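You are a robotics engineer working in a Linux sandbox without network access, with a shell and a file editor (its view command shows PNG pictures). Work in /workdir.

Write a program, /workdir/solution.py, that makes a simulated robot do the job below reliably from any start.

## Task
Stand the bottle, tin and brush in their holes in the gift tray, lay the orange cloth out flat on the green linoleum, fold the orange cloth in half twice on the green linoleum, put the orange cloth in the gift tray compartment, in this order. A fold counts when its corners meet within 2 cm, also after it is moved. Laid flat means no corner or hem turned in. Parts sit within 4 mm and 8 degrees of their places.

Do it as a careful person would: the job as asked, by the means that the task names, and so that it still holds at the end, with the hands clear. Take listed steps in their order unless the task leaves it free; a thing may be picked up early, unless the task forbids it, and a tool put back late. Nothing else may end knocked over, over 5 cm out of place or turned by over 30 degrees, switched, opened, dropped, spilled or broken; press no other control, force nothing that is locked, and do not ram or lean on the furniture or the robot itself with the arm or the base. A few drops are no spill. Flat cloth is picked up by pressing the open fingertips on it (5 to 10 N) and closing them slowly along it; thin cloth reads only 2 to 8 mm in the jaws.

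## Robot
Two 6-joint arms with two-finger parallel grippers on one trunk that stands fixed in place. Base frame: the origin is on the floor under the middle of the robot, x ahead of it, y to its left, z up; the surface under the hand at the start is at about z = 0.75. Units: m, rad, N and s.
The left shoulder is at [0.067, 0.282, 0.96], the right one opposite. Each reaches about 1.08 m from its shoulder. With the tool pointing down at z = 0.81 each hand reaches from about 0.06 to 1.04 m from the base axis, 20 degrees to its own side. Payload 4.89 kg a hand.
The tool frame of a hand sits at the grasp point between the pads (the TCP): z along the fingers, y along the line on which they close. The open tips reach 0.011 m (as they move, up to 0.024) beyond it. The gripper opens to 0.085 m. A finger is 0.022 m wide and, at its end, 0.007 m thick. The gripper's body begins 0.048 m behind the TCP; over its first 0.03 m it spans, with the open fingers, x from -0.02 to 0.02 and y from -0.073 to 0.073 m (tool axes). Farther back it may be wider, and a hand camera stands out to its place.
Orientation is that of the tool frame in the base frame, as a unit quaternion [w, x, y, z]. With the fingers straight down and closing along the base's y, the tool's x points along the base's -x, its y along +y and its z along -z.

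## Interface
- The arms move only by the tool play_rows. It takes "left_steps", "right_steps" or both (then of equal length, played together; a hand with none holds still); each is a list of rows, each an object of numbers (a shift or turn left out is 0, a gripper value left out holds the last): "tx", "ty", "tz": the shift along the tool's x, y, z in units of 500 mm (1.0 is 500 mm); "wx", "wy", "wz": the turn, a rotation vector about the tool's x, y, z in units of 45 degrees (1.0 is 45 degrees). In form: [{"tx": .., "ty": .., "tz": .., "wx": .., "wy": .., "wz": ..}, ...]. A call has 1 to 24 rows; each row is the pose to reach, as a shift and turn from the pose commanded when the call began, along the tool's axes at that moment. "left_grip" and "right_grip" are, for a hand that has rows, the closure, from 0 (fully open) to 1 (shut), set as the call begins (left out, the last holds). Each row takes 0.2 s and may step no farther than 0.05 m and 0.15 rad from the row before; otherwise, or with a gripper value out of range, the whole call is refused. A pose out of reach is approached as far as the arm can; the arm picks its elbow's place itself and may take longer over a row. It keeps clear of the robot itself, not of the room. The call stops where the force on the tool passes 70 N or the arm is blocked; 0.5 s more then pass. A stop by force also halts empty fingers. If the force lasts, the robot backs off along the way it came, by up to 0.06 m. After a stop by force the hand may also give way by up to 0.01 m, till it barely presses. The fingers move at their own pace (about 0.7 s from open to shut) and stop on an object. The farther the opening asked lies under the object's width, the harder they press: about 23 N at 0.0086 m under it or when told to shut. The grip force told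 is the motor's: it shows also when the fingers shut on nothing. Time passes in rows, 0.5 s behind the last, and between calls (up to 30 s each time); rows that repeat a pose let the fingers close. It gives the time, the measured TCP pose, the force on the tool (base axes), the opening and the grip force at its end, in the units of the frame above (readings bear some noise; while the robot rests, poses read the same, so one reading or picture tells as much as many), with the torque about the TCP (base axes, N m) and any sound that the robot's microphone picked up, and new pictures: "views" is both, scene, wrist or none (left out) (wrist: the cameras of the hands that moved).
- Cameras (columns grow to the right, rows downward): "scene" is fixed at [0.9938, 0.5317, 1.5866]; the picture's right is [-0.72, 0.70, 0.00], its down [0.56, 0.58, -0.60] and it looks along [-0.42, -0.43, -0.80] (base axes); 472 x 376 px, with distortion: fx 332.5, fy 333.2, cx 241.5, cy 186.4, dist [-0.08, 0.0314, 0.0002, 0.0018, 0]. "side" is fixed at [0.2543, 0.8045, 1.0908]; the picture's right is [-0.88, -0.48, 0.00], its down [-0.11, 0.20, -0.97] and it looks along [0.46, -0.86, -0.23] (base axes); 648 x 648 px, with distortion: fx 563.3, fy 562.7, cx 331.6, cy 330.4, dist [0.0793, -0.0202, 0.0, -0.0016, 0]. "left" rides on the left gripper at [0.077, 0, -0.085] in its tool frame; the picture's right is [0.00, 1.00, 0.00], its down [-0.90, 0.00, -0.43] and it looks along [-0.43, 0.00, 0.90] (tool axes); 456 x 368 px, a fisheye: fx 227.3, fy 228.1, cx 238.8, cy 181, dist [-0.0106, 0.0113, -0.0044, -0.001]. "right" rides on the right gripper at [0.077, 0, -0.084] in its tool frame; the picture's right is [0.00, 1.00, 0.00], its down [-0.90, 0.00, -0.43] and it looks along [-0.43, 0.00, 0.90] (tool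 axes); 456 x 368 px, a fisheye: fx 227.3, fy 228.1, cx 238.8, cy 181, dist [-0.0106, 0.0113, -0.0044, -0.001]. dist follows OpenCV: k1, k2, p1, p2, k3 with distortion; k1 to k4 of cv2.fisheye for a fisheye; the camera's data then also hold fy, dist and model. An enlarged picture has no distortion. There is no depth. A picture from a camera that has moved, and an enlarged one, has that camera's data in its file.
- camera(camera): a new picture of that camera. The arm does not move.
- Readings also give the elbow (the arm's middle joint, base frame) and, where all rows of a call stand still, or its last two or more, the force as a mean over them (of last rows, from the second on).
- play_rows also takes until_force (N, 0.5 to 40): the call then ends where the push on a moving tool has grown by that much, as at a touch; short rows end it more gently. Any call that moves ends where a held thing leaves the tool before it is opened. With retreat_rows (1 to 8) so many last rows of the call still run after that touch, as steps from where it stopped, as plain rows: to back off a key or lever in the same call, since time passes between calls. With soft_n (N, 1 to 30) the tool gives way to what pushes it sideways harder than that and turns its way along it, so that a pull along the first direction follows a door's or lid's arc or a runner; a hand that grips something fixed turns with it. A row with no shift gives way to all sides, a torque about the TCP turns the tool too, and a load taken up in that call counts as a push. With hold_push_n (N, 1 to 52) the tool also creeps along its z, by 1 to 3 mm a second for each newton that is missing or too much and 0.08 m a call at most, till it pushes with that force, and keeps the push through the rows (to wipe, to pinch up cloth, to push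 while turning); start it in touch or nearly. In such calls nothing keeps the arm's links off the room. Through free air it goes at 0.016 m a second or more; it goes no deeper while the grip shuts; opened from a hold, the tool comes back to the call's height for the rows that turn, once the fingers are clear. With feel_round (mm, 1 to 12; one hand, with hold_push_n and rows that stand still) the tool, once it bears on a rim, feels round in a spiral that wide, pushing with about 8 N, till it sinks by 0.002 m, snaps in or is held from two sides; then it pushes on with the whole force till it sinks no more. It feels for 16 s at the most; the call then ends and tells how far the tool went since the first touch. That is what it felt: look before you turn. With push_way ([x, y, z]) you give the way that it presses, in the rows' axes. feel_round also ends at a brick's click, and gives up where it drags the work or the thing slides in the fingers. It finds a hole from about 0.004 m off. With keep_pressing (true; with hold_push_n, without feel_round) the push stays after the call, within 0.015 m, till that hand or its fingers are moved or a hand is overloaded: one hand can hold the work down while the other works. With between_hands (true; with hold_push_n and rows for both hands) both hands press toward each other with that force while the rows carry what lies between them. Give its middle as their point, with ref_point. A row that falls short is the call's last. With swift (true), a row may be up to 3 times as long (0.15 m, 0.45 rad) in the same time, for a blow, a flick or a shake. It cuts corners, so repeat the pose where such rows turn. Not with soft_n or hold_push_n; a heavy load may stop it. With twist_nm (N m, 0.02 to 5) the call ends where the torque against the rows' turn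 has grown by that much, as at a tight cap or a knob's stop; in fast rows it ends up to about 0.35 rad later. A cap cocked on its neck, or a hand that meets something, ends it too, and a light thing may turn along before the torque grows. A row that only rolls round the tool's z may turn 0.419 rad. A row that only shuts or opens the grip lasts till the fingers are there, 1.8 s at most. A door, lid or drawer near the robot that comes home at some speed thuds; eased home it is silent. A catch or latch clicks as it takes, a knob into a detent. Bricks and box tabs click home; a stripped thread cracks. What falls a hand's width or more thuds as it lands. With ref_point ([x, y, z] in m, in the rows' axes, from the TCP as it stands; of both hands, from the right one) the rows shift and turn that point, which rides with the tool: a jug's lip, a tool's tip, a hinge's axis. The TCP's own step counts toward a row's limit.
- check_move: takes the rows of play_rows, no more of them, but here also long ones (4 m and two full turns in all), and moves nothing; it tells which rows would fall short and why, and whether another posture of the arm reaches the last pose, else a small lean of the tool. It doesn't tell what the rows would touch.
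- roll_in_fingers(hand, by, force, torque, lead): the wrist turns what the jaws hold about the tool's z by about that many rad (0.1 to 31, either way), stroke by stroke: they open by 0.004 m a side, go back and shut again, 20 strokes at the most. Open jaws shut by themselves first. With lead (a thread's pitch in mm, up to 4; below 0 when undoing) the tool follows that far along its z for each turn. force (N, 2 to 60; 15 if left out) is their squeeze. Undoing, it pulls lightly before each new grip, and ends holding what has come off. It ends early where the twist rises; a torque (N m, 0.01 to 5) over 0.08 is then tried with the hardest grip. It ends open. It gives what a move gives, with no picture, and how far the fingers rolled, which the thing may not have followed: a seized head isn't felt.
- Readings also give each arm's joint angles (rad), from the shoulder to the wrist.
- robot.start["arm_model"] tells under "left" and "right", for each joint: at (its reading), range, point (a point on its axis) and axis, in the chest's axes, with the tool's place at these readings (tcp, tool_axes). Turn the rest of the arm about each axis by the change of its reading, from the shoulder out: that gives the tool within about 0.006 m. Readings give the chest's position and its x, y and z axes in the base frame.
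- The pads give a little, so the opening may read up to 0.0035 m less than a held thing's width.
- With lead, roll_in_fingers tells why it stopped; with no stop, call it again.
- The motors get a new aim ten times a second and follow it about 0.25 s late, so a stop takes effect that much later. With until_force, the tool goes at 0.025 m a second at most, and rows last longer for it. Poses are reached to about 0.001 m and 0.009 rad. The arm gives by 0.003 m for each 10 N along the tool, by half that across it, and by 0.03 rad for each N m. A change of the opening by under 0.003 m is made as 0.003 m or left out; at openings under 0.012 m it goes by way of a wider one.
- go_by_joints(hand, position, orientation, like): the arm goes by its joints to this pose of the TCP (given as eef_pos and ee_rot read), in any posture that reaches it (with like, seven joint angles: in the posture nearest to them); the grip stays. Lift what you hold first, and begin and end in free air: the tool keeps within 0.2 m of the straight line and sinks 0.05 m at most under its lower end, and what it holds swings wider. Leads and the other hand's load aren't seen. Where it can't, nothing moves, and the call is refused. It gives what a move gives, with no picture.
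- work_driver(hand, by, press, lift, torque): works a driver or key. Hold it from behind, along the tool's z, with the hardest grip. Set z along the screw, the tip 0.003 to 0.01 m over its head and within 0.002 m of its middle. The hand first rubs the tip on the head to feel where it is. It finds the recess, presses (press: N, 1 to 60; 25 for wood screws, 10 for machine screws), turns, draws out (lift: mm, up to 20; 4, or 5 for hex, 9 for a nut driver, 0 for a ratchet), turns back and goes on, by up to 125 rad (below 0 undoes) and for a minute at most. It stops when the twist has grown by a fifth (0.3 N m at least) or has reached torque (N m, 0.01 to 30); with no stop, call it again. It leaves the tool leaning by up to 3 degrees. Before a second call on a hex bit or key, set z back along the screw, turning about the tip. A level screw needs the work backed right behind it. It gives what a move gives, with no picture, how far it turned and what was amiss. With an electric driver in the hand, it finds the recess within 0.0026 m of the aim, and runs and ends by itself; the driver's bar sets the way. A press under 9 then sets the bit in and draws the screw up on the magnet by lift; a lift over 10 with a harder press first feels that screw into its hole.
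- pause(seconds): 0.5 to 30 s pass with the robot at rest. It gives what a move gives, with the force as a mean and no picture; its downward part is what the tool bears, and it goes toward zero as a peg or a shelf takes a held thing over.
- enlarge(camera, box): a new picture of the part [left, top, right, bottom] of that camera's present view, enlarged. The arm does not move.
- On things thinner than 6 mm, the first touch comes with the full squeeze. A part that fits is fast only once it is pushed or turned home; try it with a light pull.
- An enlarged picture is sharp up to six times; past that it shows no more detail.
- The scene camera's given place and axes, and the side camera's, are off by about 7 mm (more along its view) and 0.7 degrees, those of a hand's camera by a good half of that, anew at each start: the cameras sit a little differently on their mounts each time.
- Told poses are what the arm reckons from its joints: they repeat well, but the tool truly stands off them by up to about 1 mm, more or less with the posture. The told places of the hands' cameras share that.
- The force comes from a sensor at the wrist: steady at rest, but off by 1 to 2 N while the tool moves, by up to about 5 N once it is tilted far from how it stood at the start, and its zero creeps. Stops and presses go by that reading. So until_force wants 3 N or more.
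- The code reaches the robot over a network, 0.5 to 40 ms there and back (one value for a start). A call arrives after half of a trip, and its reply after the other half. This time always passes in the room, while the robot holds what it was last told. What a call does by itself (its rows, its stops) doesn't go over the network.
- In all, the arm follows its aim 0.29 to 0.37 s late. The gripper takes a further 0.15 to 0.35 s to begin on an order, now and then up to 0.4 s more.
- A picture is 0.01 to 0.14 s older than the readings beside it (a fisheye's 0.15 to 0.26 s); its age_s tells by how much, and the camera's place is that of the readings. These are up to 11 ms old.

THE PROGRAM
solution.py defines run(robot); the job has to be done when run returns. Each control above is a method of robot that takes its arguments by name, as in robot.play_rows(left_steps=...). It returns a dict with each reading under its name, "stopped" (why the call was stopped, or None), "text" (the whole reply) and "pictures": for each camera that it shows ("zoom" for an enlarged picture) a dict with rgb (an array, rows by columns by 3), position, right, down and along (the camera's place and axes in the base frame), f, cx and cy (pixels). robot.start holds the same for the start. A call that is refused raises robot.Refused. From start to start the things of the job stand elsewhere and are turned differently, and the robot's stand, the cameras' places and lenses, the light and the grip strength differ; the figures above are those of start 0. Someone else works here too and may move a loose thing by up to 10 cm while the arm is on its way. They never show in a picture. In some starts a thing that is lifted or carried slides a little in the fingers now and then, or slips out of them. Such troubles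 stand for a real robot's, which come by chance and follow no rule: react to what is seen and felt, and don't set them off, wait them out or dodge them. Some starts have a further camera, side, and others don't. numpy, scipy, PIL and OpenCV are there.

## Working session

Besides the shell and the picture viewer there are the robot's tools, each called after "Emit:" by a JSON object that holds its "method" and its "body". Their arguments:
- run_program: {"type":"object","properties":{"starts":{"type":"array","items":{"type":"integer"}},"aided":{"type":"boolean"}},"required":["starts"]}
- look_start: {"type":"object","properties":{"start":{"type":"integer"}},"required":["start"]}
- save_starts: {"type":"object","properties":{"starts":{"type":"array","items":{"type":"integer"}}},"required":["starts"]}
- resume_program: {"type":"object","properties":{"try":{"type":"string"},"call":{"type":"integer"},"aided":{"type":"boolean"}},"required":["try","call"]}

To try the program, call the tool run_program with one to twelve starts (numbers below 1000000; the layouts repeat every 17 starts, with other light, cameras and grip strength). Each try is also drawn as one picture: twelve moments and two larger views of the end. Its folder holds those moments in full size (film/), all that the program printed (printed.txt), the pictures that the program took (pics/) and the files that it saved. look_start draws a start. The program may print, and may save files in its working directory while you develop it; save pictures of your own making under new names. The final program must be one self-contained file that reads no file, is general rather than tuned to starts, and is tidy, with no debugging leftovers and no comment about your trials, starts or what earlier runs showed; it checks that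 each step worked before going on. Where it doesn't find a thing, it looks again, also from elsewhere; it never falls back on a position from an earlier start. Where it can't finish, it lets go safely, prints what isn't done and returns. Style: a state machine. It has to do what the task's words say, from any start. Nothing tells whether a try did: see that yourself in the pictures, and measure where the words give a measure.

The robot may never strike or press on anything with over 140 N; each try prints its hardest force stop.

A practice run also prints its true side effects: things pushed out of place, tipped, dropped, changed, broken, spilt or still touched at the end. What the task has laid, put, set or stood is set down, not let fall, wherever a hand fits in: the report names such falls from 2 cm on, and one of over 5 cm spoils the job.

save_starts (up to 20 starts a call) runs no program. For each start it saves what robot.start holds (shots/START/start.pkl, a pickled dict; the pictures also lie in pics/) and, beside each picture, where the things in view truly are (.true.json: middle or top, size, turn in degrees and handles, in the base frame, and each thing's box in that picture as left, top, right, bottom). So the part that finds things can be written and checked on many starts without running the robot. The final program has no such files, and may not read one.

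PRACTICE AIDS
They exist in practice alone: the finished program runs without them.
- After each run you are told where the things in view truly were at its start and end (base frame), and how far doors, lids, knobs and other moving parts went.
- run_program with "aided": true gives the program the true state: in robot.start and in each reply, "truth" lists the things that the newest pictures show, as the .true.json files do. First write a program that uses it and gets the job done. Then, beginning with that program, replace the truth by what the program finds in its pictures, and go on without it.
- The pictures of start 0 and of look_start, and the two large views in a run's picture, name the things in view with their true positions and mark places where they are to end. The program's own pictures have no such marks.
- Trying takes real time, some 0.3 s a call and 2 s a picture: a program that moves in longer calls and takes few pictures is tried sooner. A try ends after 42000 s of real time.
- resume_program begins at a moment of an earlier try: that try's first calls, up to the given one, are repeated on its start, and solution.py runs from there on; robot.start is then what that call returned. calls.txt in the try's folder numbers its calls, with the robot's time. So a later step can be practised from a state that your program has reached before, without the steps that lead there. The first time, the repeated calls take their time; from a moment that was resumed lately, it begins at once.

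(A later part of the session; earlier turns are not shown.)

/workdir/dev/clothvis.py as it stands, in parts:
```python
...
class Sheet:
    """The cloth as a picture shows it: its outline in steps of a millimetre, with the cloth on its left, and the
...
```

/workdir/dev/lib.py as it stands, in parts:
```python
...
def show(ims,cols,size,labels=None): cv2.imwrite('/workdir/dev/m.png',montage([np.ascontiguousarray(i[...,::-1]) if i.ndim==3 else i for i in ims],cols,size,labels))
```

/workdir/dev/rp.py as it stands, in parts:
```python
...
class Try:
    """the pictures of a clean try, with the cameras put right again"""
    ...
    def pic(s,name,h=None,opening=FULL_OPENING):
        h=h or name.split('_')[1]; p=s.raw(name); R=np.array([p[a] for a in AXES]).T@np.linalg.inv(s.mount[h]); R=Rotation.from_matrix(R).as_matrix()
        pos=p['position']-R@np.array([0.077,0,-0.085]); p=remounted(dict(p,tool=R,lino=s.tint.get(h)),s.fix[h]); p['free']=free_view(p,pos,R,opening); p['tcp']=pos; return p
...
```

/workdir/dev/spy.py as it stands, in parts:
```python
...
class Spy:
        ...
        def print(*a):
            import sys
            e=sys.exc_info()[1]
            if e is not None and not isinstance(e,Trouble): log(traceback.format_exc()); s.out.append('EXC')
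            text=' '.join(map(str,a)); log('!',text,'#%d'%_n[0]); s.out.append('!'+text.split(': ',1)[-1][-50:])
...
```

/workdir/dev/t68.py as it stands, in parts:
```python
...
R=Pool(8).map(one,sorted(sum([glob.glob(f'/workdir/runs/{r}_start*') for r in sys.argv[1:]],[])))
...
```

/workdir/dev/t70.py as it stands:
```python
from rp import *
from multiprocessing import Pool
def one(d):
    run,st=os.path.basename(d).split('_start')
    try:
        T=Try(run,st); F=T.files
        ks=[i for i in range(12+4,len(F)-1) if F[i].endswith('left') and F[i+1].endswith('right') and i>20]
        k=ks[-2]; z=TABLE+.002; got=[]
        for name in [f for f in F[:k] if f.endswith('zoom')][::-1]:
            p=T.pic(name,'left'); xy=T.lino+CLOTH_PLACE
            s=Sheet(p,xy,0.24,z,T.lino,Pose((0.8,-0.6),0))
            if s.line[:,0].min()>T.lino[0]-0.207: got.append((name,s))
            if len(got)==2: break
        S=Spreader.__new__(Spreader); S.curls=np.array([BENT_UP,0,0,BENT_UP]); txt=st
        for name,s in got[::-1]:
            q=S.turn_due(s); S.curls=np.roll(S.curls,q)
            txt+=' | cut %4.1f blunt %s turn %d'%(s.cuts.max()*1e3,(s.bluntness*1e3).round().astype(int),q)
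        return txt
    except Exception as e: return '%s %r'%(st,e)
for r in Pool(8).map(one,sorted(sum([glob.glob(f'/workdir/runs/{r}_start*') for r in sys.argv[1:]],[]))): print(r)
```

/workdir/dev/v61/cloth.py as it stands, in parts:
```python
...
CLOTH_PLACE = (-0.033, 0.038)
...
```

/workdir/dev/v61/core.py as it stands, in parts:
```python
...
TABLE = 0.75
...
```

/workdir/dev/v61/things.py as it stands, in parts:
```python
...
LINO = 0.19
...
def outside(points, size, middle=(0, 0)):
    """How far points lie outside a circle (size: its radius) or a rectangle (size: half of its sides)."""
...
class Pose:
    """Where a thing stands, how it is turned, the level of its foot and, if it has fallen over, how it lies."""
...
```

```bash
cd /workdir/dev; export PYTHONPATH=$PYTHONPATH:/workdir/dev:/workdir; ./mk.sh; mkdir -p v62; cp core.py calib.py things.py bench.py parts.py clothvis.py cloth.py lay.py fold.py job.py ../solution.py v62/; md5sum ../solution.py; diff v61/solution.py ../solution.py; python3 - <<'E'
import glob
for d in sorted(glob.glob('/workdir/runs/061_*')):
    k=[l.split()[-1] for l in open(d+'/calls.txt') if l[0].isdigit()]
    i=[j for j,x in enumerate(k) if x=='enlarge'][-4]-2; n=0
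    while k[i-1-n]=='play_rows': n+=1
    print(d[-3:],n,end='; ')
E
```

```text
4781952a5f70b198c0219bac7ad6ad51  ../solution.py
1321c1321,1322
<         self.cuts = np.array([np.linalg.norm(self.line - xy, axis=1).min() for xy in self.quad])
---
>         self.bluntness = np.array([self._tip_width(xy) for xy in self.quad])
>         self.cuts = np.maximum([np.linalg.norm(self.line - xy, axis=1).min() for xy in self.quad], 0.4 * self.bluntness)
1352a1354,1359
>     def _tip_width(self, corner):
>         """How wide the cloth is just short of its tip at a corner; a tip that is curled under looks blunt."""
>         out = unit(corner - self.quad.mean(0))
>         near = self.line[np.argsort(np.linalg.norm(self.line - corner, axis=1))[:80]]
>         return np.ptp(near[near @ out > max(near @ out) - 0.003] @ across(out))
> 
1623a1631
> BENT_UP, CURLED_UNDER = -1, 3  # How ill such a corner suits the outside of the folded cloth.
1634c1642,1643
<         self.relaid = self.quarters_due = 0
---
>         self.relaid = 0
>         self.curls = np.zeros(4)
1683a1693
>             self.curls[worst] = CURLED_UNDER
1785c1795,1801
<         cloth.seen_at, self.tried, self.quarters_due = cloth.place, Counter(), 2
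---
>         cloth.seen_at, self.tried, self.curls = cloth.place, Counter(), np.array([BENT_UP, 0, 0, BENT_UP])
> 
>     def turn_due(self, sheet):
>         """The quarter turns to make before folding. The far corners end up outermost, the left one on top: there one
>         that the fingers have bent up points into the folds, while one that is curled under would stand off."""
>         self.curls[1:3] = np.where(sheet.bluntness[1:3] > 0.0135, CURLED_UNDER, self.curls[1:3])
>         return min((0, 1, -1, 2), key=lambda quarters: np.roll(self.curls, quarters) @ (0, 1, 2, 0))
1793c1809
<             self.quarters_due = int((self.quarters_due - np.sign(quarters) + 1) % 4 - 1)
---
>             self.curls = np.roll(self.curls, np.sign(quarters))
2053c2069
<     FOLD_ONCE = ("the first fold", 10)
---
>     FOLD_ONCE = ("the first fold", 14)
2177,2179c2193,2195
<         if self.spreader.quarters_due:
<             # On the far side, the corners that the fingers have bent up will point into the folds.
<             self.spreader.turn(sheet, self.spreader.quarters_due)
---
>         quarters = self.spreader.turn_due(sheet)
>         if quarters:
>             self.spreader.turn(sheet, quarters)
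155 15; 156 15; 157 22; 158 15; 159 15; 160 15; 161 15; 162 15; 163 15; 164 15; 165 15; 166 15; 
```

Emit:
{"method": "run_program", "body": {"starts": [155,161,167,168,169,170,171,172,173,174,175,176]}}

```text
start 155: the program ran to its end; ended at 552 s after 363 calls; force stops 0; side effects: none; picture: runs/062_start155/film.png
truly, at the start (base frame, m): oak gift tray middle [0.832, -0.234, 0.765], turned -84.0 degrees; oil bottle middle [0.76, -0.416, 0.794], turned -124.0 degrees; beeswax tin middle [0.637, -0.14, 0.765], turned -164.0 degrees; wax brush middle [0.633, -0.312, 0.77], turned 40.0 degrees; orange cloth middle [0.782, 0.41, 0.768], its own corners [[0.669, 0.375, 0.77], [0.775, 0.418, 0.751], [0.792, 0.506, 0.751], [0.742, 0.344, 0.776]], 25% lying open; green linoleum top [0.79, 0.07, 0.75], turned -90.0 degrees; gift tray compartment top [0.865, -0.23, 0.755], turned -84.0 degrees; walnut finial middle [0.77, -0.53, 0.993], turned -90.0 degrees; chair spindle middle [0.77, -0.56, 0.904], turned -90.0 degrees; crest rail middle [0.77, -0.59, 0.968], turned -90.0 degrees; chair spindle middle [0.77, -0.59, 0.904], turned -90.0 degrees; doll chair middle [0.72, -0.59, 0.871], turned -90.0 degrees; chair spindle middle [0.77, -0.62, 0.904], turned -90.0 degrees; walnut finial middle [0.77, -0.65, 0.993], turned -90.0 degrees; scrap tray middle [0.96, -0.42, 0.765], turned -90.0 degrees
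truly, at the end (base frame, m): oak gift tray middle [0.832, -0.234, 0.765], turned -84.0 degrees; oil bottle middle [0.724, -0.175, 0.802], turned -124.0 degrees; beeswax tin middle [0.731, -0.237, 0.783], turned 127.0 degrees; wax brush middle [0.738, -0.31, 0.782], turned -84.0 degrees; orange cloth middle [0.858, -0.239, 0.759], its own corners [[0.8, -0.315, 0.756], [0.804, -0.307, 0.768], [0.8, -0.308, 0.763], [0.803, -0.312, 0.758]], 26% lying open; green linoleum top [0.79, 0.07, 0.75], turned -90.0 degrees; gift tray compartment top [0.865, -0.23, 0.755], turned -84.0 degrees; walnut finial middle [0.77, -0.53, 0.993], turned -90.0 degrees; chair spindle middle [0.77, -0.56, 0.904], turned -90.0 degrees; crest rail middle [0.77, -0.59, 0.968], turned -90.0 degrees; chair spindle middle [0.77, -0.59, 0.904], turned -90.0 degrees; doll chair middle [0.72, -0.59, 0.871], turned -90.0 degrees
Trouble with laying the cloth out flat: there is no room to pinch the cloth.

start 161: the program ran to its end; ended at 834 s after 511 calls; force stops 0; side effects: none; picture: runs/062_start161/film.png
truly, at the start (base frame, m): oak gift tray middle [0.888, -0.154, 0.765], turned -15.0 degrees; oil bottle middle [0.643, -0.45, 0.794], turned -145.0 degrees; beeswax tin middle [0.671, -0.2, 0.765], turned -76.0 degrees; wax brush middle [0.644, -0.341, 0.77], turned -110.0 degrees; orange cloth middle [0.776, 0.315, 0.77], its own corners [[0.716, 0.225, 0.751], [0.781, 0.307, 0.751], [0.761, 0.418, 0.751], [0.783, 0.26, 0.79]], 19% lying open; green linoleum top [0.74, 0.02, 0.75], turned -90.0 degrees; gift tray compartment top [0.897, -0.122, 0.755], turned -15.0 degrees; walnut finial middle [0.72, -0.58, 0.993], turned -90.0 degrees; chair spindle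 middle [0.72, -0.61, 0.904], turned -90.0 degrees; crest rail middle [0.72, -0.64, 0.968], turned -90.0 degrees; chair spindle middle [0.72, -0.64, 0.904], turned -90.0 degrees; doll chair middle [0.67, -0.64, 0.871], turned -90.0 degrees; chair spindle middle [0.72, -0.67, 0.904], turned -90.0 degrees; walnut finial middle [0.72, -0.7, 0.993], turned -90.0 degrees
truly, at the end (base frame, m): oak gift tray middle [0.889, -0.155, 0.765], turned -16.0 degrees; oil bottle middle [0.795, -0.234, 0.802], turned -144.0 degrees; beeswax tin middle [0.855, -0.251, 0.783], turned -78.0 degrees; wax brush middle [0.924, -0.271, 0.782], turned 165.0 degrees; orange cloth middle [0.891, -0.126, 0.761], its own corners [[0.816, -0.169, 0.777], [0.822, -0.171, 0.756], [0.818, -0.173, 0.779], [0.819, -0.171, 0.777]], 26% lying open; green linoleum top [0.74, 0.02, 0.75], turned -90.0 degrees; gift tray compartment top [0.898, -0.123, 0.755], turned -16.0 degrees; walnut finial middle [0.72, -0.58, 0.993], turned -90.0 degrees; chair spindle middle [0.72, -0.61, 0.904], turned -90.0 degrees; crest rail middle [0.72, -0.64, 0.968], turned -90.0 degrees; chair spindle middle [0.72, -0.64, 0.904], turned -90.0 degrees; doll chair middle [0.67, -0.64, 0.871], turned -90.0 degrees

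start 167: the program ran to its end; ended at 446 s after 267 calls; force stops 0; side effects: none; picture: runs/062_start167/film.png
truly, at the start (base frame, m): oak gift tray middle [0.789, -0.339, 0.765], turned -106.0 degrees; oil bottle middle [0.579, -0.561, 0.794], turned 179.0 degrees; beeswax tin middle [0.567, -0.346, 0.765], turned -45.0 degrees; wax brush middle [0.661, -0.53, 0.77], turned -13.0 degrees; orange cloth middle [0.733, 0.209, 0.767], its own corners [[0.663, 0.153, 0.751], [0.723, 0.195, 0.751], [0.801, 0.31, 0.751], [0.733, 0.153, 0.766]], 20% lying open; green linoleum top [0.74, -0.08, 0.75], turned -90.0 degrees; gift tray compartment top [0.821, -0.348, 0.755], turned -106.0 degrees; walnut finial middle [0.72, -0.68, 0.993], turned -90.0 degrees; crest rail middle [0.72, -0.74, 0.968], turned -90.0 degrees; chair spindle middle [0.72, -0.71, 0.904], turned -90.0 degrees; chair spindle middle [0.72, -0.74, 0.904], turned -90.0 degrees; doll chair middle [0.67, -0.74, 0.871], turned -90.0 degrees; walnut finial middle [0.72, -0.8, 0.993], turned -90.0 degrees
truly, at the end (base frame, m): oak gift tray middle [0.798, -0.348, 0.765], turned -109.0 degrees; oil bottle middle [0.727, -0.249, 0.802], turned 176.0 degrees; beeswax tin middle [0.707, -0.308, 0.783], turned 9.0 degrees; wax brush middle [0.682, -0.376, 0.782], turned 71.0 degrees; orange cloth middle [0.823, -0.364, 0.76], its own corners [[0.739, -0.404, 0.76], [0.742, -0.4, 0.758], [0.737, -0.403, 0.756], [0.745, -0.406, 0.767]], 26% lying open; green linoleum top [0.74, -0.08, 0.75], turned -90.0 degrees; gift tray compartment top [0.83, -0.359, 0.755], turned -109.0 degrees; walnut finial middle [0.72, -0.68, 0.993], turned -90.0 degrees; chair spindle middle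 [0.72, -0.71, 0.904], turned -90.0 degrees; crest rail middle [0.72, -0.74, 0.968], turned -90.0 degrees; chair spindle middle [0.72, -0.74, 0.904], turned -90.0 degrees; doll chair middle [0.67, -0.74, 0.871], turned -90.0 degrees

start 168: the program ran to its end; ended at 470 s after 280 calls; force stops 0; side effects: none; picture: runs/062_start168/film.png
truly, at the start (base frame, m): oak gift tray middle [0.887, -0.164, 0.765], turned -60.0 degrees; oil bottle middle [0.66, -0.454, 0.794], turned -52.0 degrees; beeswax tin middle [0.635, -0.208, 0.765], turned -97.0 degrees; wax brush middle [0.614, -0.313, 0.77], turned -85.0 degrees; orange cloth middle [0.774, 0.293, 0.765], its own corners [[0.708, 0.229, 0.751], [0.761, 0.281, 0.751], [0.811, 0.406, 0.751], [0.807, 0.226, 0.751]], 27% lying open; green linoleum top [0.79, 0.02, 0.75], turned -90.0 degrees; gift tray compartment top [0.915, -0.147, 0.755], turned -60.0 degrees; walnut finial middle [0.77, -0.58, 0.993], turned -90.0 degrees; crest rail middle [0.77, -0.64, 0.968], turned -90.0 degrees; chair spindle middle [0.77, -0.61, 0.904], turned -90.0 degrees; chair spindle middle [0.77, -0.64, 0.904], turned -90.0 degrees; doll chair middle [0.72, -0.64, 0.871], turned -90.0 degrees; walnut finial middle [0.77, -0.7, 0.993], turned -90.0 degrees; chair spindle middle [0.77, -0.67, 0.904], turned -90.0 degrees; scrap tray middle [0.96, -0.47, 0.765], turned -90.0 degrees
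truly, at the end (base frame, m): oak gift tray middle [0.874, -0.167, 0.765], turned -64.0 degrees; oil bottle middle [0.752, -0.149, 0.802], turned -55.0 degrees; beeswax tin middle [0.78, -0.205, 0.783], turned -152.0 degrees; wax brush middle [0.813, -0.27, 0.782], turned -64.0 degrees; orange cloth middle [0.901, -0.153, 0.759], its own corners [[0.815, -0.121, 0.759], [0.812, -0.122, 0.757], [0.813, -0.125, 0.756], [0.816, -0.125, 0.761]], 27% lying open; green linoleum top [0.79, 0.02, 0.75], turned -90.0 degrees; gift tray compartment top [0.903, -0.152, 0.755], turned -64.0 degrees; walnut finial middle [0.77, -0.58, 0.993], turned -90.0 degrees; chair spindle middle [0.77, -0.61, 0.904], turned -90.0 degrees; crest rail middle [0.77, -0.64, 0.968], turned -90.0 degrees; chair spindle middle [0.77, -0.64, 0.904], turned -90.0 degrees; doll chair middle [0.72, -0.64, 0.871], turned -90.0 degrees
Trouble with standing the parts in their holes: the tin has been moved.

start 169: the program ran to its end; ended at 598 s after 355 calls; force stops 0; side effects: none; picture: runs/062_start169/film.png
truly, at the start (base frame, m): oak gift tray middle [0.876, -0.303, 0.765], turned -119.0 degrees; oil bottle middle [0.71, -0.539, 0.794], turned 59.0 degrees; beeswax tin middle [0.632, -0.383, 0.765], turned 108.0 degrees; wax brush middle [0.623, -0.468, 0.77], turned -114.0 degrees; orange cloth middle [0.72, 0.198, 0.765], its own corners [[0.634, 0.138, 0.751], [0.703, 0.182, 0.751], [0.788, 0.298, 0.751], [0.792, 0.135, 0.751]], 25% lying open; green linoleum top [0.74, -0.08, 0.75], turned -90.0 degrees; gift tray compartment top [0.905, -0.319, 0.755], turned -119.0 degrees; walnut finial middle [0.72, -0.68, 0.993], turned -90.0 degrees; chair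 spindle middle [0.72, -0.71, 0.904], turned -90.0 degrees; crest rail middle [0.72, -0.74, 0.968], turned -90.0 degrees; chair spindle middle [0.72, -0.74, 0.904], turned -90.0 degrees; doll chair middle [0.67, -0.74, 0.871], turned -90.0 degrees; chair spindle middle [0.72, -0.77, 0.904], turned -90.0 degrees; walnut finial middle [0.72, -0.8, 0.993], turned -90.0 degrees
truly, at the end (base frame, m): oak gift tray middle [0.874, -0.303, 0.765], turned -119.0 degrees; oil bottle middle [0.818, -0.193, 0.802], turned 60.0 degrees; beeswax tin middle [0.789, -0.248, 0.783], turned 92.0 degrees; wax brush middle [0.754, -0.313, 0.782], turned 62.0 degrees; orange cloth middle [0.893, -0.321, 0.759], its own corners [[0.804, -0.343, 0.763], [0.808, -0.347, 0.766], [0.801, -0.349, 0.758], [0.807, -0.347, 0.762]], 27% lying open; green linoleum top [0.74, -0.08, 0.75], turned -90.0 degrees; gift tray compartment top [0.903, -0.319, 0.755], turned -119.0 degrees; walnut finial middle [0.72, -0.68, 0.993], turned -90.0 degrees; chair spindle middle [0.72, -0.71, 0.904], turned -90.0 degrees; crest rail middle [0.72, -0.74, 0.968], turned -90.0 degrees; chair spindle middle [0.72, -0.74, 0.904], turned -90.0 degrees; doll chair middle [0.67, -0.74, 0.871], turned -90.0 degrees
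Trouble with standing the parts in their holes: a move was stopped: stopped in row 5 (right hand): the held thing left the tool; the commanded pose is now the measured one.
Trouble with laying the cloth out flat: a move was stopped: stopped in row 5 (left hand): the held thing left the tool; the commanded pose is now the measured one.

start 170: the program ran to its end; ended at 469 s after 297 calls; force stops 0; side effects: none; picture: runs/062_start170/film.png
truly, at the start (base frame, m): oak gift tray middle [0.809, -0.081, 0.765], turned -56.0 degrees; oil bottle middle [0.768, -0.329, 0.794], turned 12.0 degrees; beeswax tin middle [0.582, -0.21, 0.765], turned -164.0 degrees; wax brush middle [0.636, -0.4, 0.77], turned -16.0 degrees; orange cloth middle [0.762, 0.362, 0.767], its own corners [[0.705, 0.289, 0.751], [0.757, 0.349, 0.751], [0.776, 0.478, 0.751], [0.785, 0.302, 0.76]], 21% lying open; green linoleum top [0.74, 0.12, 0.75], turned -90.0 degrees; gift tray compartment top [0.836, -0.062, 0.755], turned -56.0 degrees; walnut finial middle [0.72, -0.48, 0.993], turned -90.0 degrees; chair spindle middle [0.72, -0.51, 0.904], turned -90.0 degrees; crest rail middle [0.72, -0.54, 0.968], turned -90.0 degrees; chair spindle middle [0.72, -0.54, 0.904], turned -90.0 degrees
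truly, at the end (base frame, m): oak gift tray middle [0.814, -0.08, 0.765], turned -55.0 degrees; oil bottle middle [0.691, -0.081, 0.802], turned 10.0 degrees; beeswax tin middle [0.726, -0.132, 0.783], turned 162.0 degrees; wax brush middle [0.769, -0.192, 0.782], turned -55.0 degrees; orange cloth middle [0.835, -0.06, 0.759], its own corners [[0.744, -0.045, 0.758], [0.742, -0.045, 0.756], [0.745, -0.047, 0.765], [0.745, -0.045, 0.759]], 27% lying open; green linoleum top [0.74, 0.12, 0.75], turned -90.0 degrees; gift tray compartment top [0.841, -0.062, 0.755], turned -55.0 degrees; walnut finial middle [0.72, -0.48, 0.993], turned -90.0 degrees; chair spindle middle [0.72, -0.51, 0.904], turned -90.0 degrees; crest rail middle [0.72, -0.54, 0.968], turned -90.0 degrees; chair spindle middle [0.72, -0.54, 0.904], turned -90.0 degrees; doll chair middle [0.67, -0.54, 0.871], turned -90.0 degrees
Trouble with standing the parts in their holes: the brush has been moved.

start 171: the program ran to its end; ended at 427 s after 267 calls; force stops 0; side effects: none; picture: runs/062_start171/film.png
truly, at the start (base frame, m): oak gift tray middle [0.767, -0.159, 0.765], turned -3.0 degrees; oil bottle middle [0.589, -0.364, 0.794], turned -98.0 degrees; beeswax tin middle [0.754, -0.367, 0.765], turned 166.0 degrees; wax brush middle [0.61, -0.243, 0.77], turned -64.0 degrees; orange cloth middle [0.75, 0.291, 0.766], its own corners [[0.67, 0.237, 0.751], [0.732, 0.286, 0.751], [0.799, 0.399, 0.751], [0.763, 0.216, 0.776]], 22% lying open; green linoleum top [0.74, 0.02, 0.75], turned -90.0 degrees; gift tray compartment top [0.769, -0.126, 0.755], turned -3.0 degrees; walnut finial middle [0.72, -0.58, 0.993], turned -90.0 degrees; chair spindle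 middle [0.72, -0.61, 0.904], turned -90.0 degrees; crest rail middle [0.72, -0.64, 0.968], turned -90.0 degrees; chair spindle middle [0.72, -0.64, 0.904], turned -90.0 degrees; doll chair middle [0.67, -0.64, 0.871], turned -90.0 degrees; chair spindle middle [0.72, -0.67, 0.904], turned -90.0 degrees; scrap tray middle [0.91, -0.47, 0.765], turned -90.0 degrees; walnut finial middle [0.72, -0.7, 0.993], turned -90.0 degrees
truly, at the end (base frame, m): oak gift tray middle [0.768, -0.157, 0.765], turned -7.0 degrees; oil bottle middle [0.685, -0.249, 0.802], turned -100.0 degrees; beeswax tin middle [0.747, -0.256, 0.783], turned 167.0 degrees; wax brush middle [0.819, -0.266, 0.782], turned -7.0 degrees; orange cloth middle [0.768, -0.12, 0.759], its own corners [[0.713, -0.047, 0.758], [0.706, -0.05, 0.757], [0.704, -0.054, 0.757], [0.711, -0.051, 0.76]], 26% lying open; green linoleum top [0.74, 0.02, 0.75], turned -90.0 degrees; gift tray compartment top [0.772, -0.124, 0.755], turned -7.0 degrees; walnut finial middle [0.72, -0.58, 0.993], turned -90.0 degrees; chair spindle middle [0.72, -0.61, 0.904], turned -90.0 degrees; crest rail middle [0.72, -0.64, 0.968], turned -90.0 degrees; chair spindle middle [0.72, -0.64, 0.904], turned -90.0 degrees; doll chair middle [0.67, -0.64, 0.871], turned -90.0 degrees

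start 172: the program ran to its end; ended at 1299 s after 831 calls; force stops 0; side effects: none; picture: runs/062_start172/film.png
truly, at the start (base frame, m): oak gift tray middle [0.832, -0.234, 0.765], turned -84.0 degrees; oil bottle middle [0.76, -0.416, 0.794], turned -124.0 degrees; beeswax tin middle [0.637, -0.14, 0.765], turned -164.0 degrees; wax brush middle [0.633, -0.312, 0.77], turned 40.0 degrees; orange cloth middle [0.782, 0.41, 0.768], its own corners [[0.669, 0.375, 0.77], [0.775, 0.418, 0.751], [0.792, 0.506, 0.751], [0.742, 0.344, 0.776]], 25% lying open; green linoleum top [0.79, 0.07, 0.75], turned -90.0 degrees; gift tray compartment top [0.865, -0.23, 0.755], turned -84.0 degrees; walnut finial middle [0.77, -0.53, 0.993], turned -90.0 degrees; crest rail middle [0.77, -0.59, 0.968], turned -90.0 degrees; chair spindle middle [0.77, -0.56, 0.904], turned -90.0 degrees; chair spindle middle [0.77, -0.59, 0.904], turned -90.0 degrees; doll chair middle [0.72, -0.59, 0.871], turned -90.0 degrees; chair spindle middle [0.77, -0.62, 0.904], turned -90.0 degrees; walnut finial middle [0.77, -0.65, 0.993], turned -90.0 degrees; scrap tray middle [0.96, -0.42, 0.765], turned -90.0 degrees
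truly, at the end (base frame, m): oak gift tray middle [0.832, -0.234, 0.765], turned -84.0 degrees; oil bottle middle [0.724, -0.176, 0.802], turned -125.0 degrees; beeswax tin middle [0.73, -0.236, 0.783], turned 128.0 degrees; wax brush middle [0.739, -0.308, 0.782], turned -84.0 degrees; orange cloth middle [0.863, -0.236, 0.76], its own corners [[0.807, -0.304, 0.776], [0.807, -0.31, 0.76], [0.804, -0.307, 0.76], [0.806, -0.307, 0.77]], 26% lying open; green linoleum top [0.79, 0.07, 0.75], turned -90.0 degrees; gift tray compartment top [0.865, -0.23, 0.755], turned -84.0 degrees; walnut finial middle [0.77, -0.53, 0.993], turned -90.0 degrees; chair spindle middle [0.77, -0.56, 0.904], turned -90.0 degrees; crest rail middle [0.77, -0.59, 0.968], turned -90.0 degrees; chair spindle middle [0.77, -0.59, 0.904], turned -90.0 degrees; doll chair middle [0.72, -0.59, 0.871], turned -90.0 degrees
Trouble with laying the cloth out flat: the left hand fell short of its place.
Trouble with laying the cloth out flat: the cloth is not in the fingers.
Trouble with laying the cloth out flat: the left hand fell short of its place.
Trouble with laying the cloth out flat: the cloth is not in the fingers.

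start 173: the program ran to its end; ended at 673 s after 414 calls; force stops 0; side effects: none; picture: runs/062_start173/film.png
truly, at the start (base frame, m): oak gift tray middle [0.831, -0.155, 0.765], turned 76.0 degrees; oil bottle middle [0.584, -0.274, 0.794], turned -34.0 degrees; beeswax tin middle [0.6, -0.101, 0.765], turned -102.0 degrees; wax brush middle [0.573, -0.195, 0.77], turned 106.0 degrees; orange cloth middle [0.765, 0.367, 0.769], its own corners [[0.683, 0.302, 0.751], [0.753, 0.35, 0.751], [0.79, 0.477, 0.751], [0.797, 0.303, 0.751]], 22% lying open; green linoleum top [0.74, 0.12, 0.75], turned -90.0 degrees; gift tray compartment top [0.799, -0.147, 0.755], turned 76.0 degrees; walnut finial middle [0.72, -0.48, 0.993], turned -90.0 degrees; chair spindle middle [0.72, -0.51, 0.904], turned -90.0 degrees; crest rail middle [0.72, -0.54, 0.968], turned -90.0 degrees; chair spindle middle [0.72, -0.54, 0.904], turned -90.0 degrees; doll chair middle [0.67, -0.54, 0.871], turned -90.0 degrees; chair spindle middle [0.72, -0.57, 0.904], turned -90.0 degrees; walnut finial middle [0.72, -0.6, 0.993], turned -90.0 degrees; scrap tray middle [0.91, -0.37, 0.765], turned -90.0 degrees
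truly, at the end (base frame, m): oak gift tray middle [0.834, -0.153, 0.765], turned 75.0 degrees; oil bottle middle [0.914, -0.247, 0.802], turned 15.0 degrees; beeswax tin middle [0.929, -0.187, 0.783], turned -70.0 degrees; wax brush middle [0.948, -0.116, 0.782], turned -105.0 degrees; orange cloth middle [0.799, -0.146, 0.76], its own corners [[0.722, -0.197, 0.759], [0.721, -0.19, 0.758], [0.718, -0.197, 0.758], [0.724, -0.197, 0.761]], 26% lying open; green linoleum top [0.74, 0.12, 0.75], turned -90.0 degrees; gift tray compartment top [0.802, -0.144, 0.755], turned 75.0 degrees; walnut finial middle [0.72, -0.48, 0.993], turned -90.0 degrees; chair spindle middle [0.72, -0.51, 0.904], turned -90.0 degrees; crest rail middle [0.72, -0.54, 0.968], turned -90.0 degrees; chair spindle middle [0.72, -0.54, 0.904], turned -90.0 degrees; doll chair middle [0.67, -0.54, 0.871], turned -90.0 degrees

start 174: the program ran to its end; ended at 611 s after 369 calls; force stops 0; side effects: none; picture: runs/062_start174/film.png
truly, at the start (base frame, m): oak gift tray middle [0.875, -0.195, 0.765], turned -82.0 degrees; oil bottle middle [0.646, -0.472, 0.794], turned 147.0 degrees; beeswax tin middle [0.652, -0.235, 0.765], turned -131.0 degrees; wax brush middle [0.773, -0.46, 0.77], turned -114.0 degrees; orange cloth middle [0.759, 0.273, 0.769], its own corners [[0.672, 0.238, 0.751], [0.761, 0.247, 0.751], [0.842, 0.361, 0.751], [0.748, 0.206, 0.78]], 21% lying open; green linoleum top [0.74, 0.02, 0.75], turned -90.0 degrees; gift tray compartment top [0.907, -0.191, 0.755], turned -82.0 degrees; walnut finial middle [0.72, -0.58, 0.993], turned -90.0 degrees
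truly, at the end (base frame, m): oak gift tray middle [0.873, -0.2, 0.765], turned -84.0 degrees; oil bottle middle [0.765, -0.142, 0.802], turned 150.0 degrees; beeswax tin middle [0.773, -0.203, 0.783], turned 160.0 degrees; wax brush middle [0.781, -0.276, 0.782], turned -84.0 degrees; orange cloth middle [0.9, -0.194, 0.759], its own corners [[0.828, -0.134, 0.758], [0.834, -0.134, 0.76], [0.83, -0.139, 0.765], [0.827, -0.13, 0.756]], 26% lying open; green linoleum top [0.74, 0.02, 0.75], turned -90.0 degrees; gift tray compartment top [0.906, -0.196, 0.755], turned -84.0 degrees; walnut finial middle [0.72, -0.58, 0.993], turned -90.0 degrees; chair spindle middle [0.72, -0.61, 0.904], turned -90.0 degrees; crest rail middle [0.72, -0.64, 0.968], turned -90.0 degrees; chair spindle middle [0.72, -0.64, 0.904], turned -90.0 degrees; doll chair middle [0.67, -0.64, 0.871], turned -90.0 degrees
Trouble with standing the parts in their holes: the tin has been moved.

start 175: the program ran to its end; ended at 431 s after 278 calls; force stops 0; side effects: none; picture: runs/062_start175/film.png
truly, at the start (base frame, m): oak gift tray middle [0.792, -0.07, 0.765], turned 11.0 degrees; oil bottle middle [0.594, -0.118, 0.794], turned 136.0 degrees; beeswax tin middle [0.584, -0.269, 0.765], turned 3.0 degrees; wax brush middle [0.712, -0.302, 0.77], turned -20.0 degrees; orange cloth middle [0.79, 0.388, 0.766], its own corners [[0.717, 0.331, 0.751], [0.774, 0.371, 0.751], [0.842, 0.497, 0.751], [0.842, 0.312, 0.751]], 28% lying open; green linoleum top [0.74, 0.12, 0.75], turned -90.0 degrees; gift tray compartment top [0.786, -0.038, 0.755], turned 11.0 degrees; walnut finial middle [0.72, -0.48, 0.993], turned -90.0 degrees; chair spindle middle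 [0.72, -0.51, 0.904], turned -90.0 degrees; crest rail middle [0.72, -0.54, 0.968], turned -90.0 degrees; chair spindle middle [0.72, -0.54, 0.904], turned -90.0 degrees; chair spindle middle [0.72, -0.57, 0.904], turned -90.0 degrees; doll chair middle [0.67, -0.54, 0.871], turned -90.0 degrees; walnut finial middle [0.72, -0.6, 0.993], turned -90.0 degrees; scrap tray middle [0.91, -0.37, 0.765], turned -90.0 degrees
truly, at the end (base frame, m): oak gift tray middle [0.791, -0.069, 0.765], turned 11.0 degrees; oil bottle middle [0.741, -0.182, 0.802], turned 139.0 degrees; beeswax tin middle [0.803, -0.171, 0.783], turned 3.0 degrees; wax brush middle [0.873, -0.156, 0.782], turned 11.0 degrees; orange cloth middle [0.783, -0.035, 0.759], its own corners [[0.707, 0.02, 0.759], [0.707, 0.017, 0.758], [0.704, 0.02, 0.756], [0.709, 0.013, 0.761]], 26% lying open; green linoleum top [0.74, 0.12, 0.75], turned -90.0 degrees; gift tray compartment top [0.785, -0.037, 0.755], turned 11.0 degrees; walnut finial middle [0.72, -0.48, 0.993], turned -90.0 degrees; chair spindle middle [0.72, -0.51, 0.904], turned -90.0 degrees; crest rail middle [0.72, -0.54, 0.968], turned -90.0 degrees; chair spindle middle [0.72, -0.54, 0.904], turned -90.0 degrees; doll chair middle [0.67, -0.54, 0.871], turned -90.0 degrees

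start 176: the program ran to its end; ended at 466 s after 265 calls; force stops 0; side effects: none; picture: runs/062_start176/film.png
truly, at the start (base frame, m): oak gift tray middle [0.881, -0.116, 0.765], turned -87.0 degrees; oil bottle middle [0.622, -0.321, 0.794], turned -168.0 degrees; beeswax tin middle [0.667, -0.159, 0.765], turned 9.0 degrees; wax brush middle [0.598, -0.24, 0.77], turned 80.0 degrees; orange cloth middle [0.73, 0.358, 0.766], its own corners [[0.649, 0.317, 0.751], [0.72, 0.345, 0.751], [0.816, 0.448, 0.751], [0.727, 0.291, 0.765]], 22% lying open; green linoleum top [0.74, 0.12, 0.75], turned -90.0 degrees; gift tray compartment top [0.914, -0.114, 0.755], turned -87.0 degrees; walnut finial middle [0.72, -0.48, 0.993], turned -90.0 degrees; chair spindle middle [0.72, -0.51, 0.904], turned -90.0 degrees; crest rail middle [0.72, -0.54, 0.968], turned -90.0 degrees; chair spindle middle [0.72, -0.54, 0.904], turned -90.0 degrees; doll chair middle [0.67, -0.54, 0.871], turned -90.0 degrees; chair spindle middle [0.72, -0.57, 0.904], turned -90.0 degrees; scrap tray middle [0.91, -0.37, 0.765], turned -90.0 degrees; walnut finial middle [0.72, -0.6, 0.993], turned -90.0 degrees
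truly, at the end (base frame, m): oak gift tray middle [0.871, -0.126, 0.765], turned -92.0 degrees; oil bottle middle [0.771, -0.055, 0.802], turned -141.0 degrees; beeswax tin middle [0.77, -0.117, 0.783], turned 79.0 degrees; wax brush middle [0.769, -0.19, 0.782], turned 88.0 degrees; orange cloth middle [0.903, -0.126, 0.759], its own corners [[0.84, -0.058, 0.759], [0.841, -0.057, 0.757], [0.839, -0.059, 0.756], [0.84, -0.062, 0.765]], 26% lying open; green linoleum top [0.74, 0.12, 0.75], turned -90.0 degrees; gift tray compartment top [0.904, -0.127, 0.755], turned -92.0 degrees; walnut finial middle [0.72, -0.48, 0.993], turned -90.0 degrees; chair spindle middle [0.72, -0.51, 0.904], turned -90.0 degrees; crest rail middle [0.72, -0.54, 0.968], turned -90.0 degrees; chair spindle middle [0.72, -0.54, 0.904], turned -90.0 degrees; doll chair middle [0.67, -0.54, 0.871], turned -90.0 degrees
```

```bash
cd /workdir/dev; export PYTHONPATH=$PYTHONPATH:/workdir/dev:/workdir; cat > s62.txt <<'E'
155:[[0.8, -0.315, 0.756], [0.804, -0.307, 0.768], [0.8, -0.308, 0.763], [0.803, -0.312, 0.758]]
161:[[0.816, -0.169, 0.777], [0.822, -0.171, 0.756], [0.818, -0.173, 0.779], [0.819, -0.171, 0.777]]
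167:[[0.739, -0.404, 0.76], [0.742, -0.4, 0.758], [0.737, -0.403, 0.756], [0.745, -0.406, 0.767]]
168:[[0.815, -0.121, 0.759], [0.812, -0.122, 0.757], [0.813, -0.125, 0.756], [0.816, -0.125, 0.761]]
169:[[0.804, -0.343, 0.763], [0.808, -0.347, 0.766], [0.801, -0.349, 0.758], [0.807, -0.347, 0.762]]
170:[[0.744, -0.045, 0.758], [0.742, -0.045, 0.756], [0.745, -0.047, 0.765], [0.745, -0.045, 0.759]]
171:[[0.713, -0.047, 0.758], [0.706, -0.05, 0.757], [0.704, -0.054, 0.757], [0.711, -0.051, 0.76]]
172:[[0.807, -0.304, 0.776], [0.807, -0.31, 0.76], [0.804, -0.307, 0.76], [0.806, -0.307, 0.77]]
173:[[0.722, -0.197, 0.759], [0.721, -0.19, 0.758], [0.718, -0.197, 0.758], [0.724, -0.197, 0.761]]
174:[[0.828, -0.134, 0.758], [0.834, -0.134, 0.76], [0.83, -0.139, 0.765], [0.827, -0.13, 0.756]]
175:[[0.707, 0.02, 0.759], [0.707, 0.017, 0.758], [0.704, 0.02, 0.756], [0.709, 0.013, 0.761]]
176:[[0.84, -0.058, 0.759], [0.841, -0.057, 0.757], [0.839, -0.059, 0.756], [0.84, -0.062, 0.765]]
E
python3 spread.py < s62.txt; echo; grep -n "^HOLES" -A4 things.py; python3 - <<'E'
import numpy as np
D={155:((.832,-.234,-84),(.724,-.175),(.731,-.237),(.738,-.31,-84),(.832,-.234,-84)),
161:((.889,-.155,-16),(.795,-.234),(.855,-.251),(.924,-.271,165),(.888,-.154,-15)),
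167:((.798,-.348,-109),(.727,-.249),(.707,-.308),(.682,-.376,71),(.789,-.339,-106)),
168:((.874,-.167,-64),(.752,-.149),(.78,-.205),(.813,-.27,-64),(.887,-.164,-60)),
169:((.874,-.303,-119),(.818,-.193),(.789,-.248),(.754,-.313,62),(.876,-.303,-119)),
170:((.814,-.08,-55),(.691,-.081),(.726,-.132),(.769,-.192,-55),(.809,-.081,-56)),
171:((.768,-.157,-7),(.685,-.249),(.747,-.256),(.819,-.266,-7),(.767,-.159,-3)),
172:((.832,-.234,-84),(.724,-.176),(.73,-.236),(.739,-.308,-84),(.832,-.234,-84)),
173:((.834,-.153,75),(.914,-.247),(.929,-.187),(.948,-.116,-105),(.831,-.155,76)),
174:((.873,-.2,-84),(.765,-.142),(.773,-.203),(.781,-.276,-84),(.875,-.195,-82)),
175:((.791,-.069,11),(.741,-.182),(.803,-.171),(.873,-.156,11),(.792,-.07,11)),
176:((.871,-.126,-92),(.771,-.055),(.77,-.117),(.769,-.19,88),(.881,-.116,-87))}
for k,(t,b,n,r,t0) in D.items():
    a=np.radians(t[2]); R=np.array([[np.cos(a),np.sin(a)],[-np.sin(a),np.cos(a)]])
    print(k,[tuple((R@(np.array(p[:2])-t[:2])*1e3).round().astype(int).tolist()) for p in (b,n,r)],'brush turn',(r[2]-t[2]+90)%180-90,'tray off %.0f mm %d deg'%(1e3*np.hypot(t[0]-t0[0],t[1]-t0[1]),t[2]-t0[2]))
E
timeout 400 python3 t70.py 062; timeout 200 python3 t68.py 062 >/dev/null; cp m.png m1.png
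cat > t71.py <<'E'
from rp import *
# flat, first fold, second fold, end for every try
ims=[];lab=[]
for d in sorted(glob.glob(f'/workdir/runs/{sys.argv[1]}_start*')):
    st=d.split('start')[-1]; F=sorted(glob.glob(d+'/pics/*.png'))
    ks=[i for i in range(21,len(F)-1) if F[i].endswith('left.png') and F[i+1].endswith('right.png')]
    T=Try(sys.argv[1],st)
    for f in [f for f in F[:ks[-2]] if f.endswith('zoom.png')][::-1]:
        s=Sheet(T.pic(os.path.basename(f)[:-4],'left'),T.lino+CLOTH_PLACE,0.24,TABLE+.002,T.lino,Pose((0.8,-0.6),0))
        if outside(s.quad,(LINO,LINO),T.lino).max()<0: break
    for g in (f,F[ks[-2]+2],F[ks[-1]+2],[f for f in F if f.endswith('zoom.png')][-4]):
        ims.append(cv2.imread(g)[...,::-1]); lab.append(st+' '+os.path.basename(g)[:3])
show(ims,8,240,lab)
E
timeout 300 python3 t71.py 062 && echo done
```

```text
155 3D 15.0 level 8.9; 161 3D 23.4 level 6.3; 167 3D 13.9 level 8.5; 168 3D 6.4 level 5.0; 169 3D 10.8 level 7.3; 170 3D 9.7 level 3.6; 171 3D 11.4 level 11.4; 172 3D 17.1 level 6.0; 173 3D 8.2 level 7.6; 174 3D 13.1 level 9.5; 175 3D 9.9 level 8.6; 176 3D 9.5 level 5.1; 
10:HOLES = {"bottle": ((-0.0695, -0.1004), 0.0179), "tin": ((-0.0077, -0.1), 0.0257),
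11-         "brush": ((0.0648, -0.1), (0.0273, 0.013))}
12-
13-# Redness, yellowness and brightness over those of the linoleum, and how far each may stray.
14-COLOURS = {
155 [(-70, -101), (-8, -101), (66, -101)] brush turn 0 tray off 0 mm 0 deg
161 [(-69, -102), (-6, -102), (66, -102)] brush turn 1 tray off 1 mm -1 deg
167 [(-70, -99), (-8, -99), (64, -101)] brush turn 0 tray off 13 mm -3 deg
168 [(-70, -102), (-7, -101), (66, -100)] brush turn 0 tray off 13 mm -4 deg
169 [(-69, -102), (-7, -101), (67, -100)] brush turn 1 tray off 2 mm 0 deg
170 [(-70, -101), (-8, -102), (66, -101)] brush turn 0 tray off 5 mm 1 deg
171 [(-71, -101), (-9, -101), (64, -102)] brush turn 0 tray off 2 mm -4 deg
172 [(-69, -101), (-9, -102), (64, -100)] brush turn 0 tray off 0 mm 0 deg
173 [(-70, -102), (-8, -101), (65, -101)] brush turn 0 tray off 4 mm -1 deg
174 [(-69, -101), (-7, -100), (66, -99)] brush turn 0 tray off 5 mm -2 deg
175 [(-71, -101), (-8, -102), (64, -101)] brush turn 0 tray off 1 mm 0 deg
176 [(-67, -102), (-5, -101), (68, -100)] brush turn 0 tray off 14 mm -5 deg
155 | cut  6.0 blunt [ 9 15  8  7] turn 2 | cut  7.9 blunt [20  8  9  8] turn 0
161 | cut  3.7 blunt [8 9 8 7] turn 2 | cut  3.9 blunt [9 8 9 9] turn 0
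167 | cut  4.8 blunt [8 9 8 9] turn 2 | cut  5.5 blunt [9 9 8 7] turn 0
168 | cut  5.1 blunt [10 10 10 10] turn 2 | cut  4.8 blunt [8 9 9 7] turn 0
169 | cut  7.6 blunt [ 8 10  8 10] turn 2 | cut  8.4 blunt [ 8 10  8  8] turn 0
170 | cut 11.0 blunt [ 8  8 15  9] turn 2 | cut  6.7 blunt [8 8 9 8] turn 0
171 | cut  4.2 blunt [10  8  8  8] turn 2 | cut  4.5 blunt [ 9 10  8  8] turn 0
172 | cut  3.6 blunt [9 8 8 9] turn 2 | cut  3.9 blunt [ 9  8 10  9] turn 0
173 | cut  3.6 blunt [7 7 8 9] turn 2 | cut  3.6 blunt [7 8 6 9] turn 0
174 | cut  6.8 blunt [17  7  9  8] turn 2 | cut  8.3 blunt [ 8  9  8 21] turn 0
175 | cut  4.2 blunt [10 10 10  9] turn 2 | cut  4.0 blunt [10  8  8  8] turn 0
176 | cut  4.0 blunt [ 8 10  9  8] turn 2 | cut  4.1 blunt [10  8  9  9] turn 0
done
```

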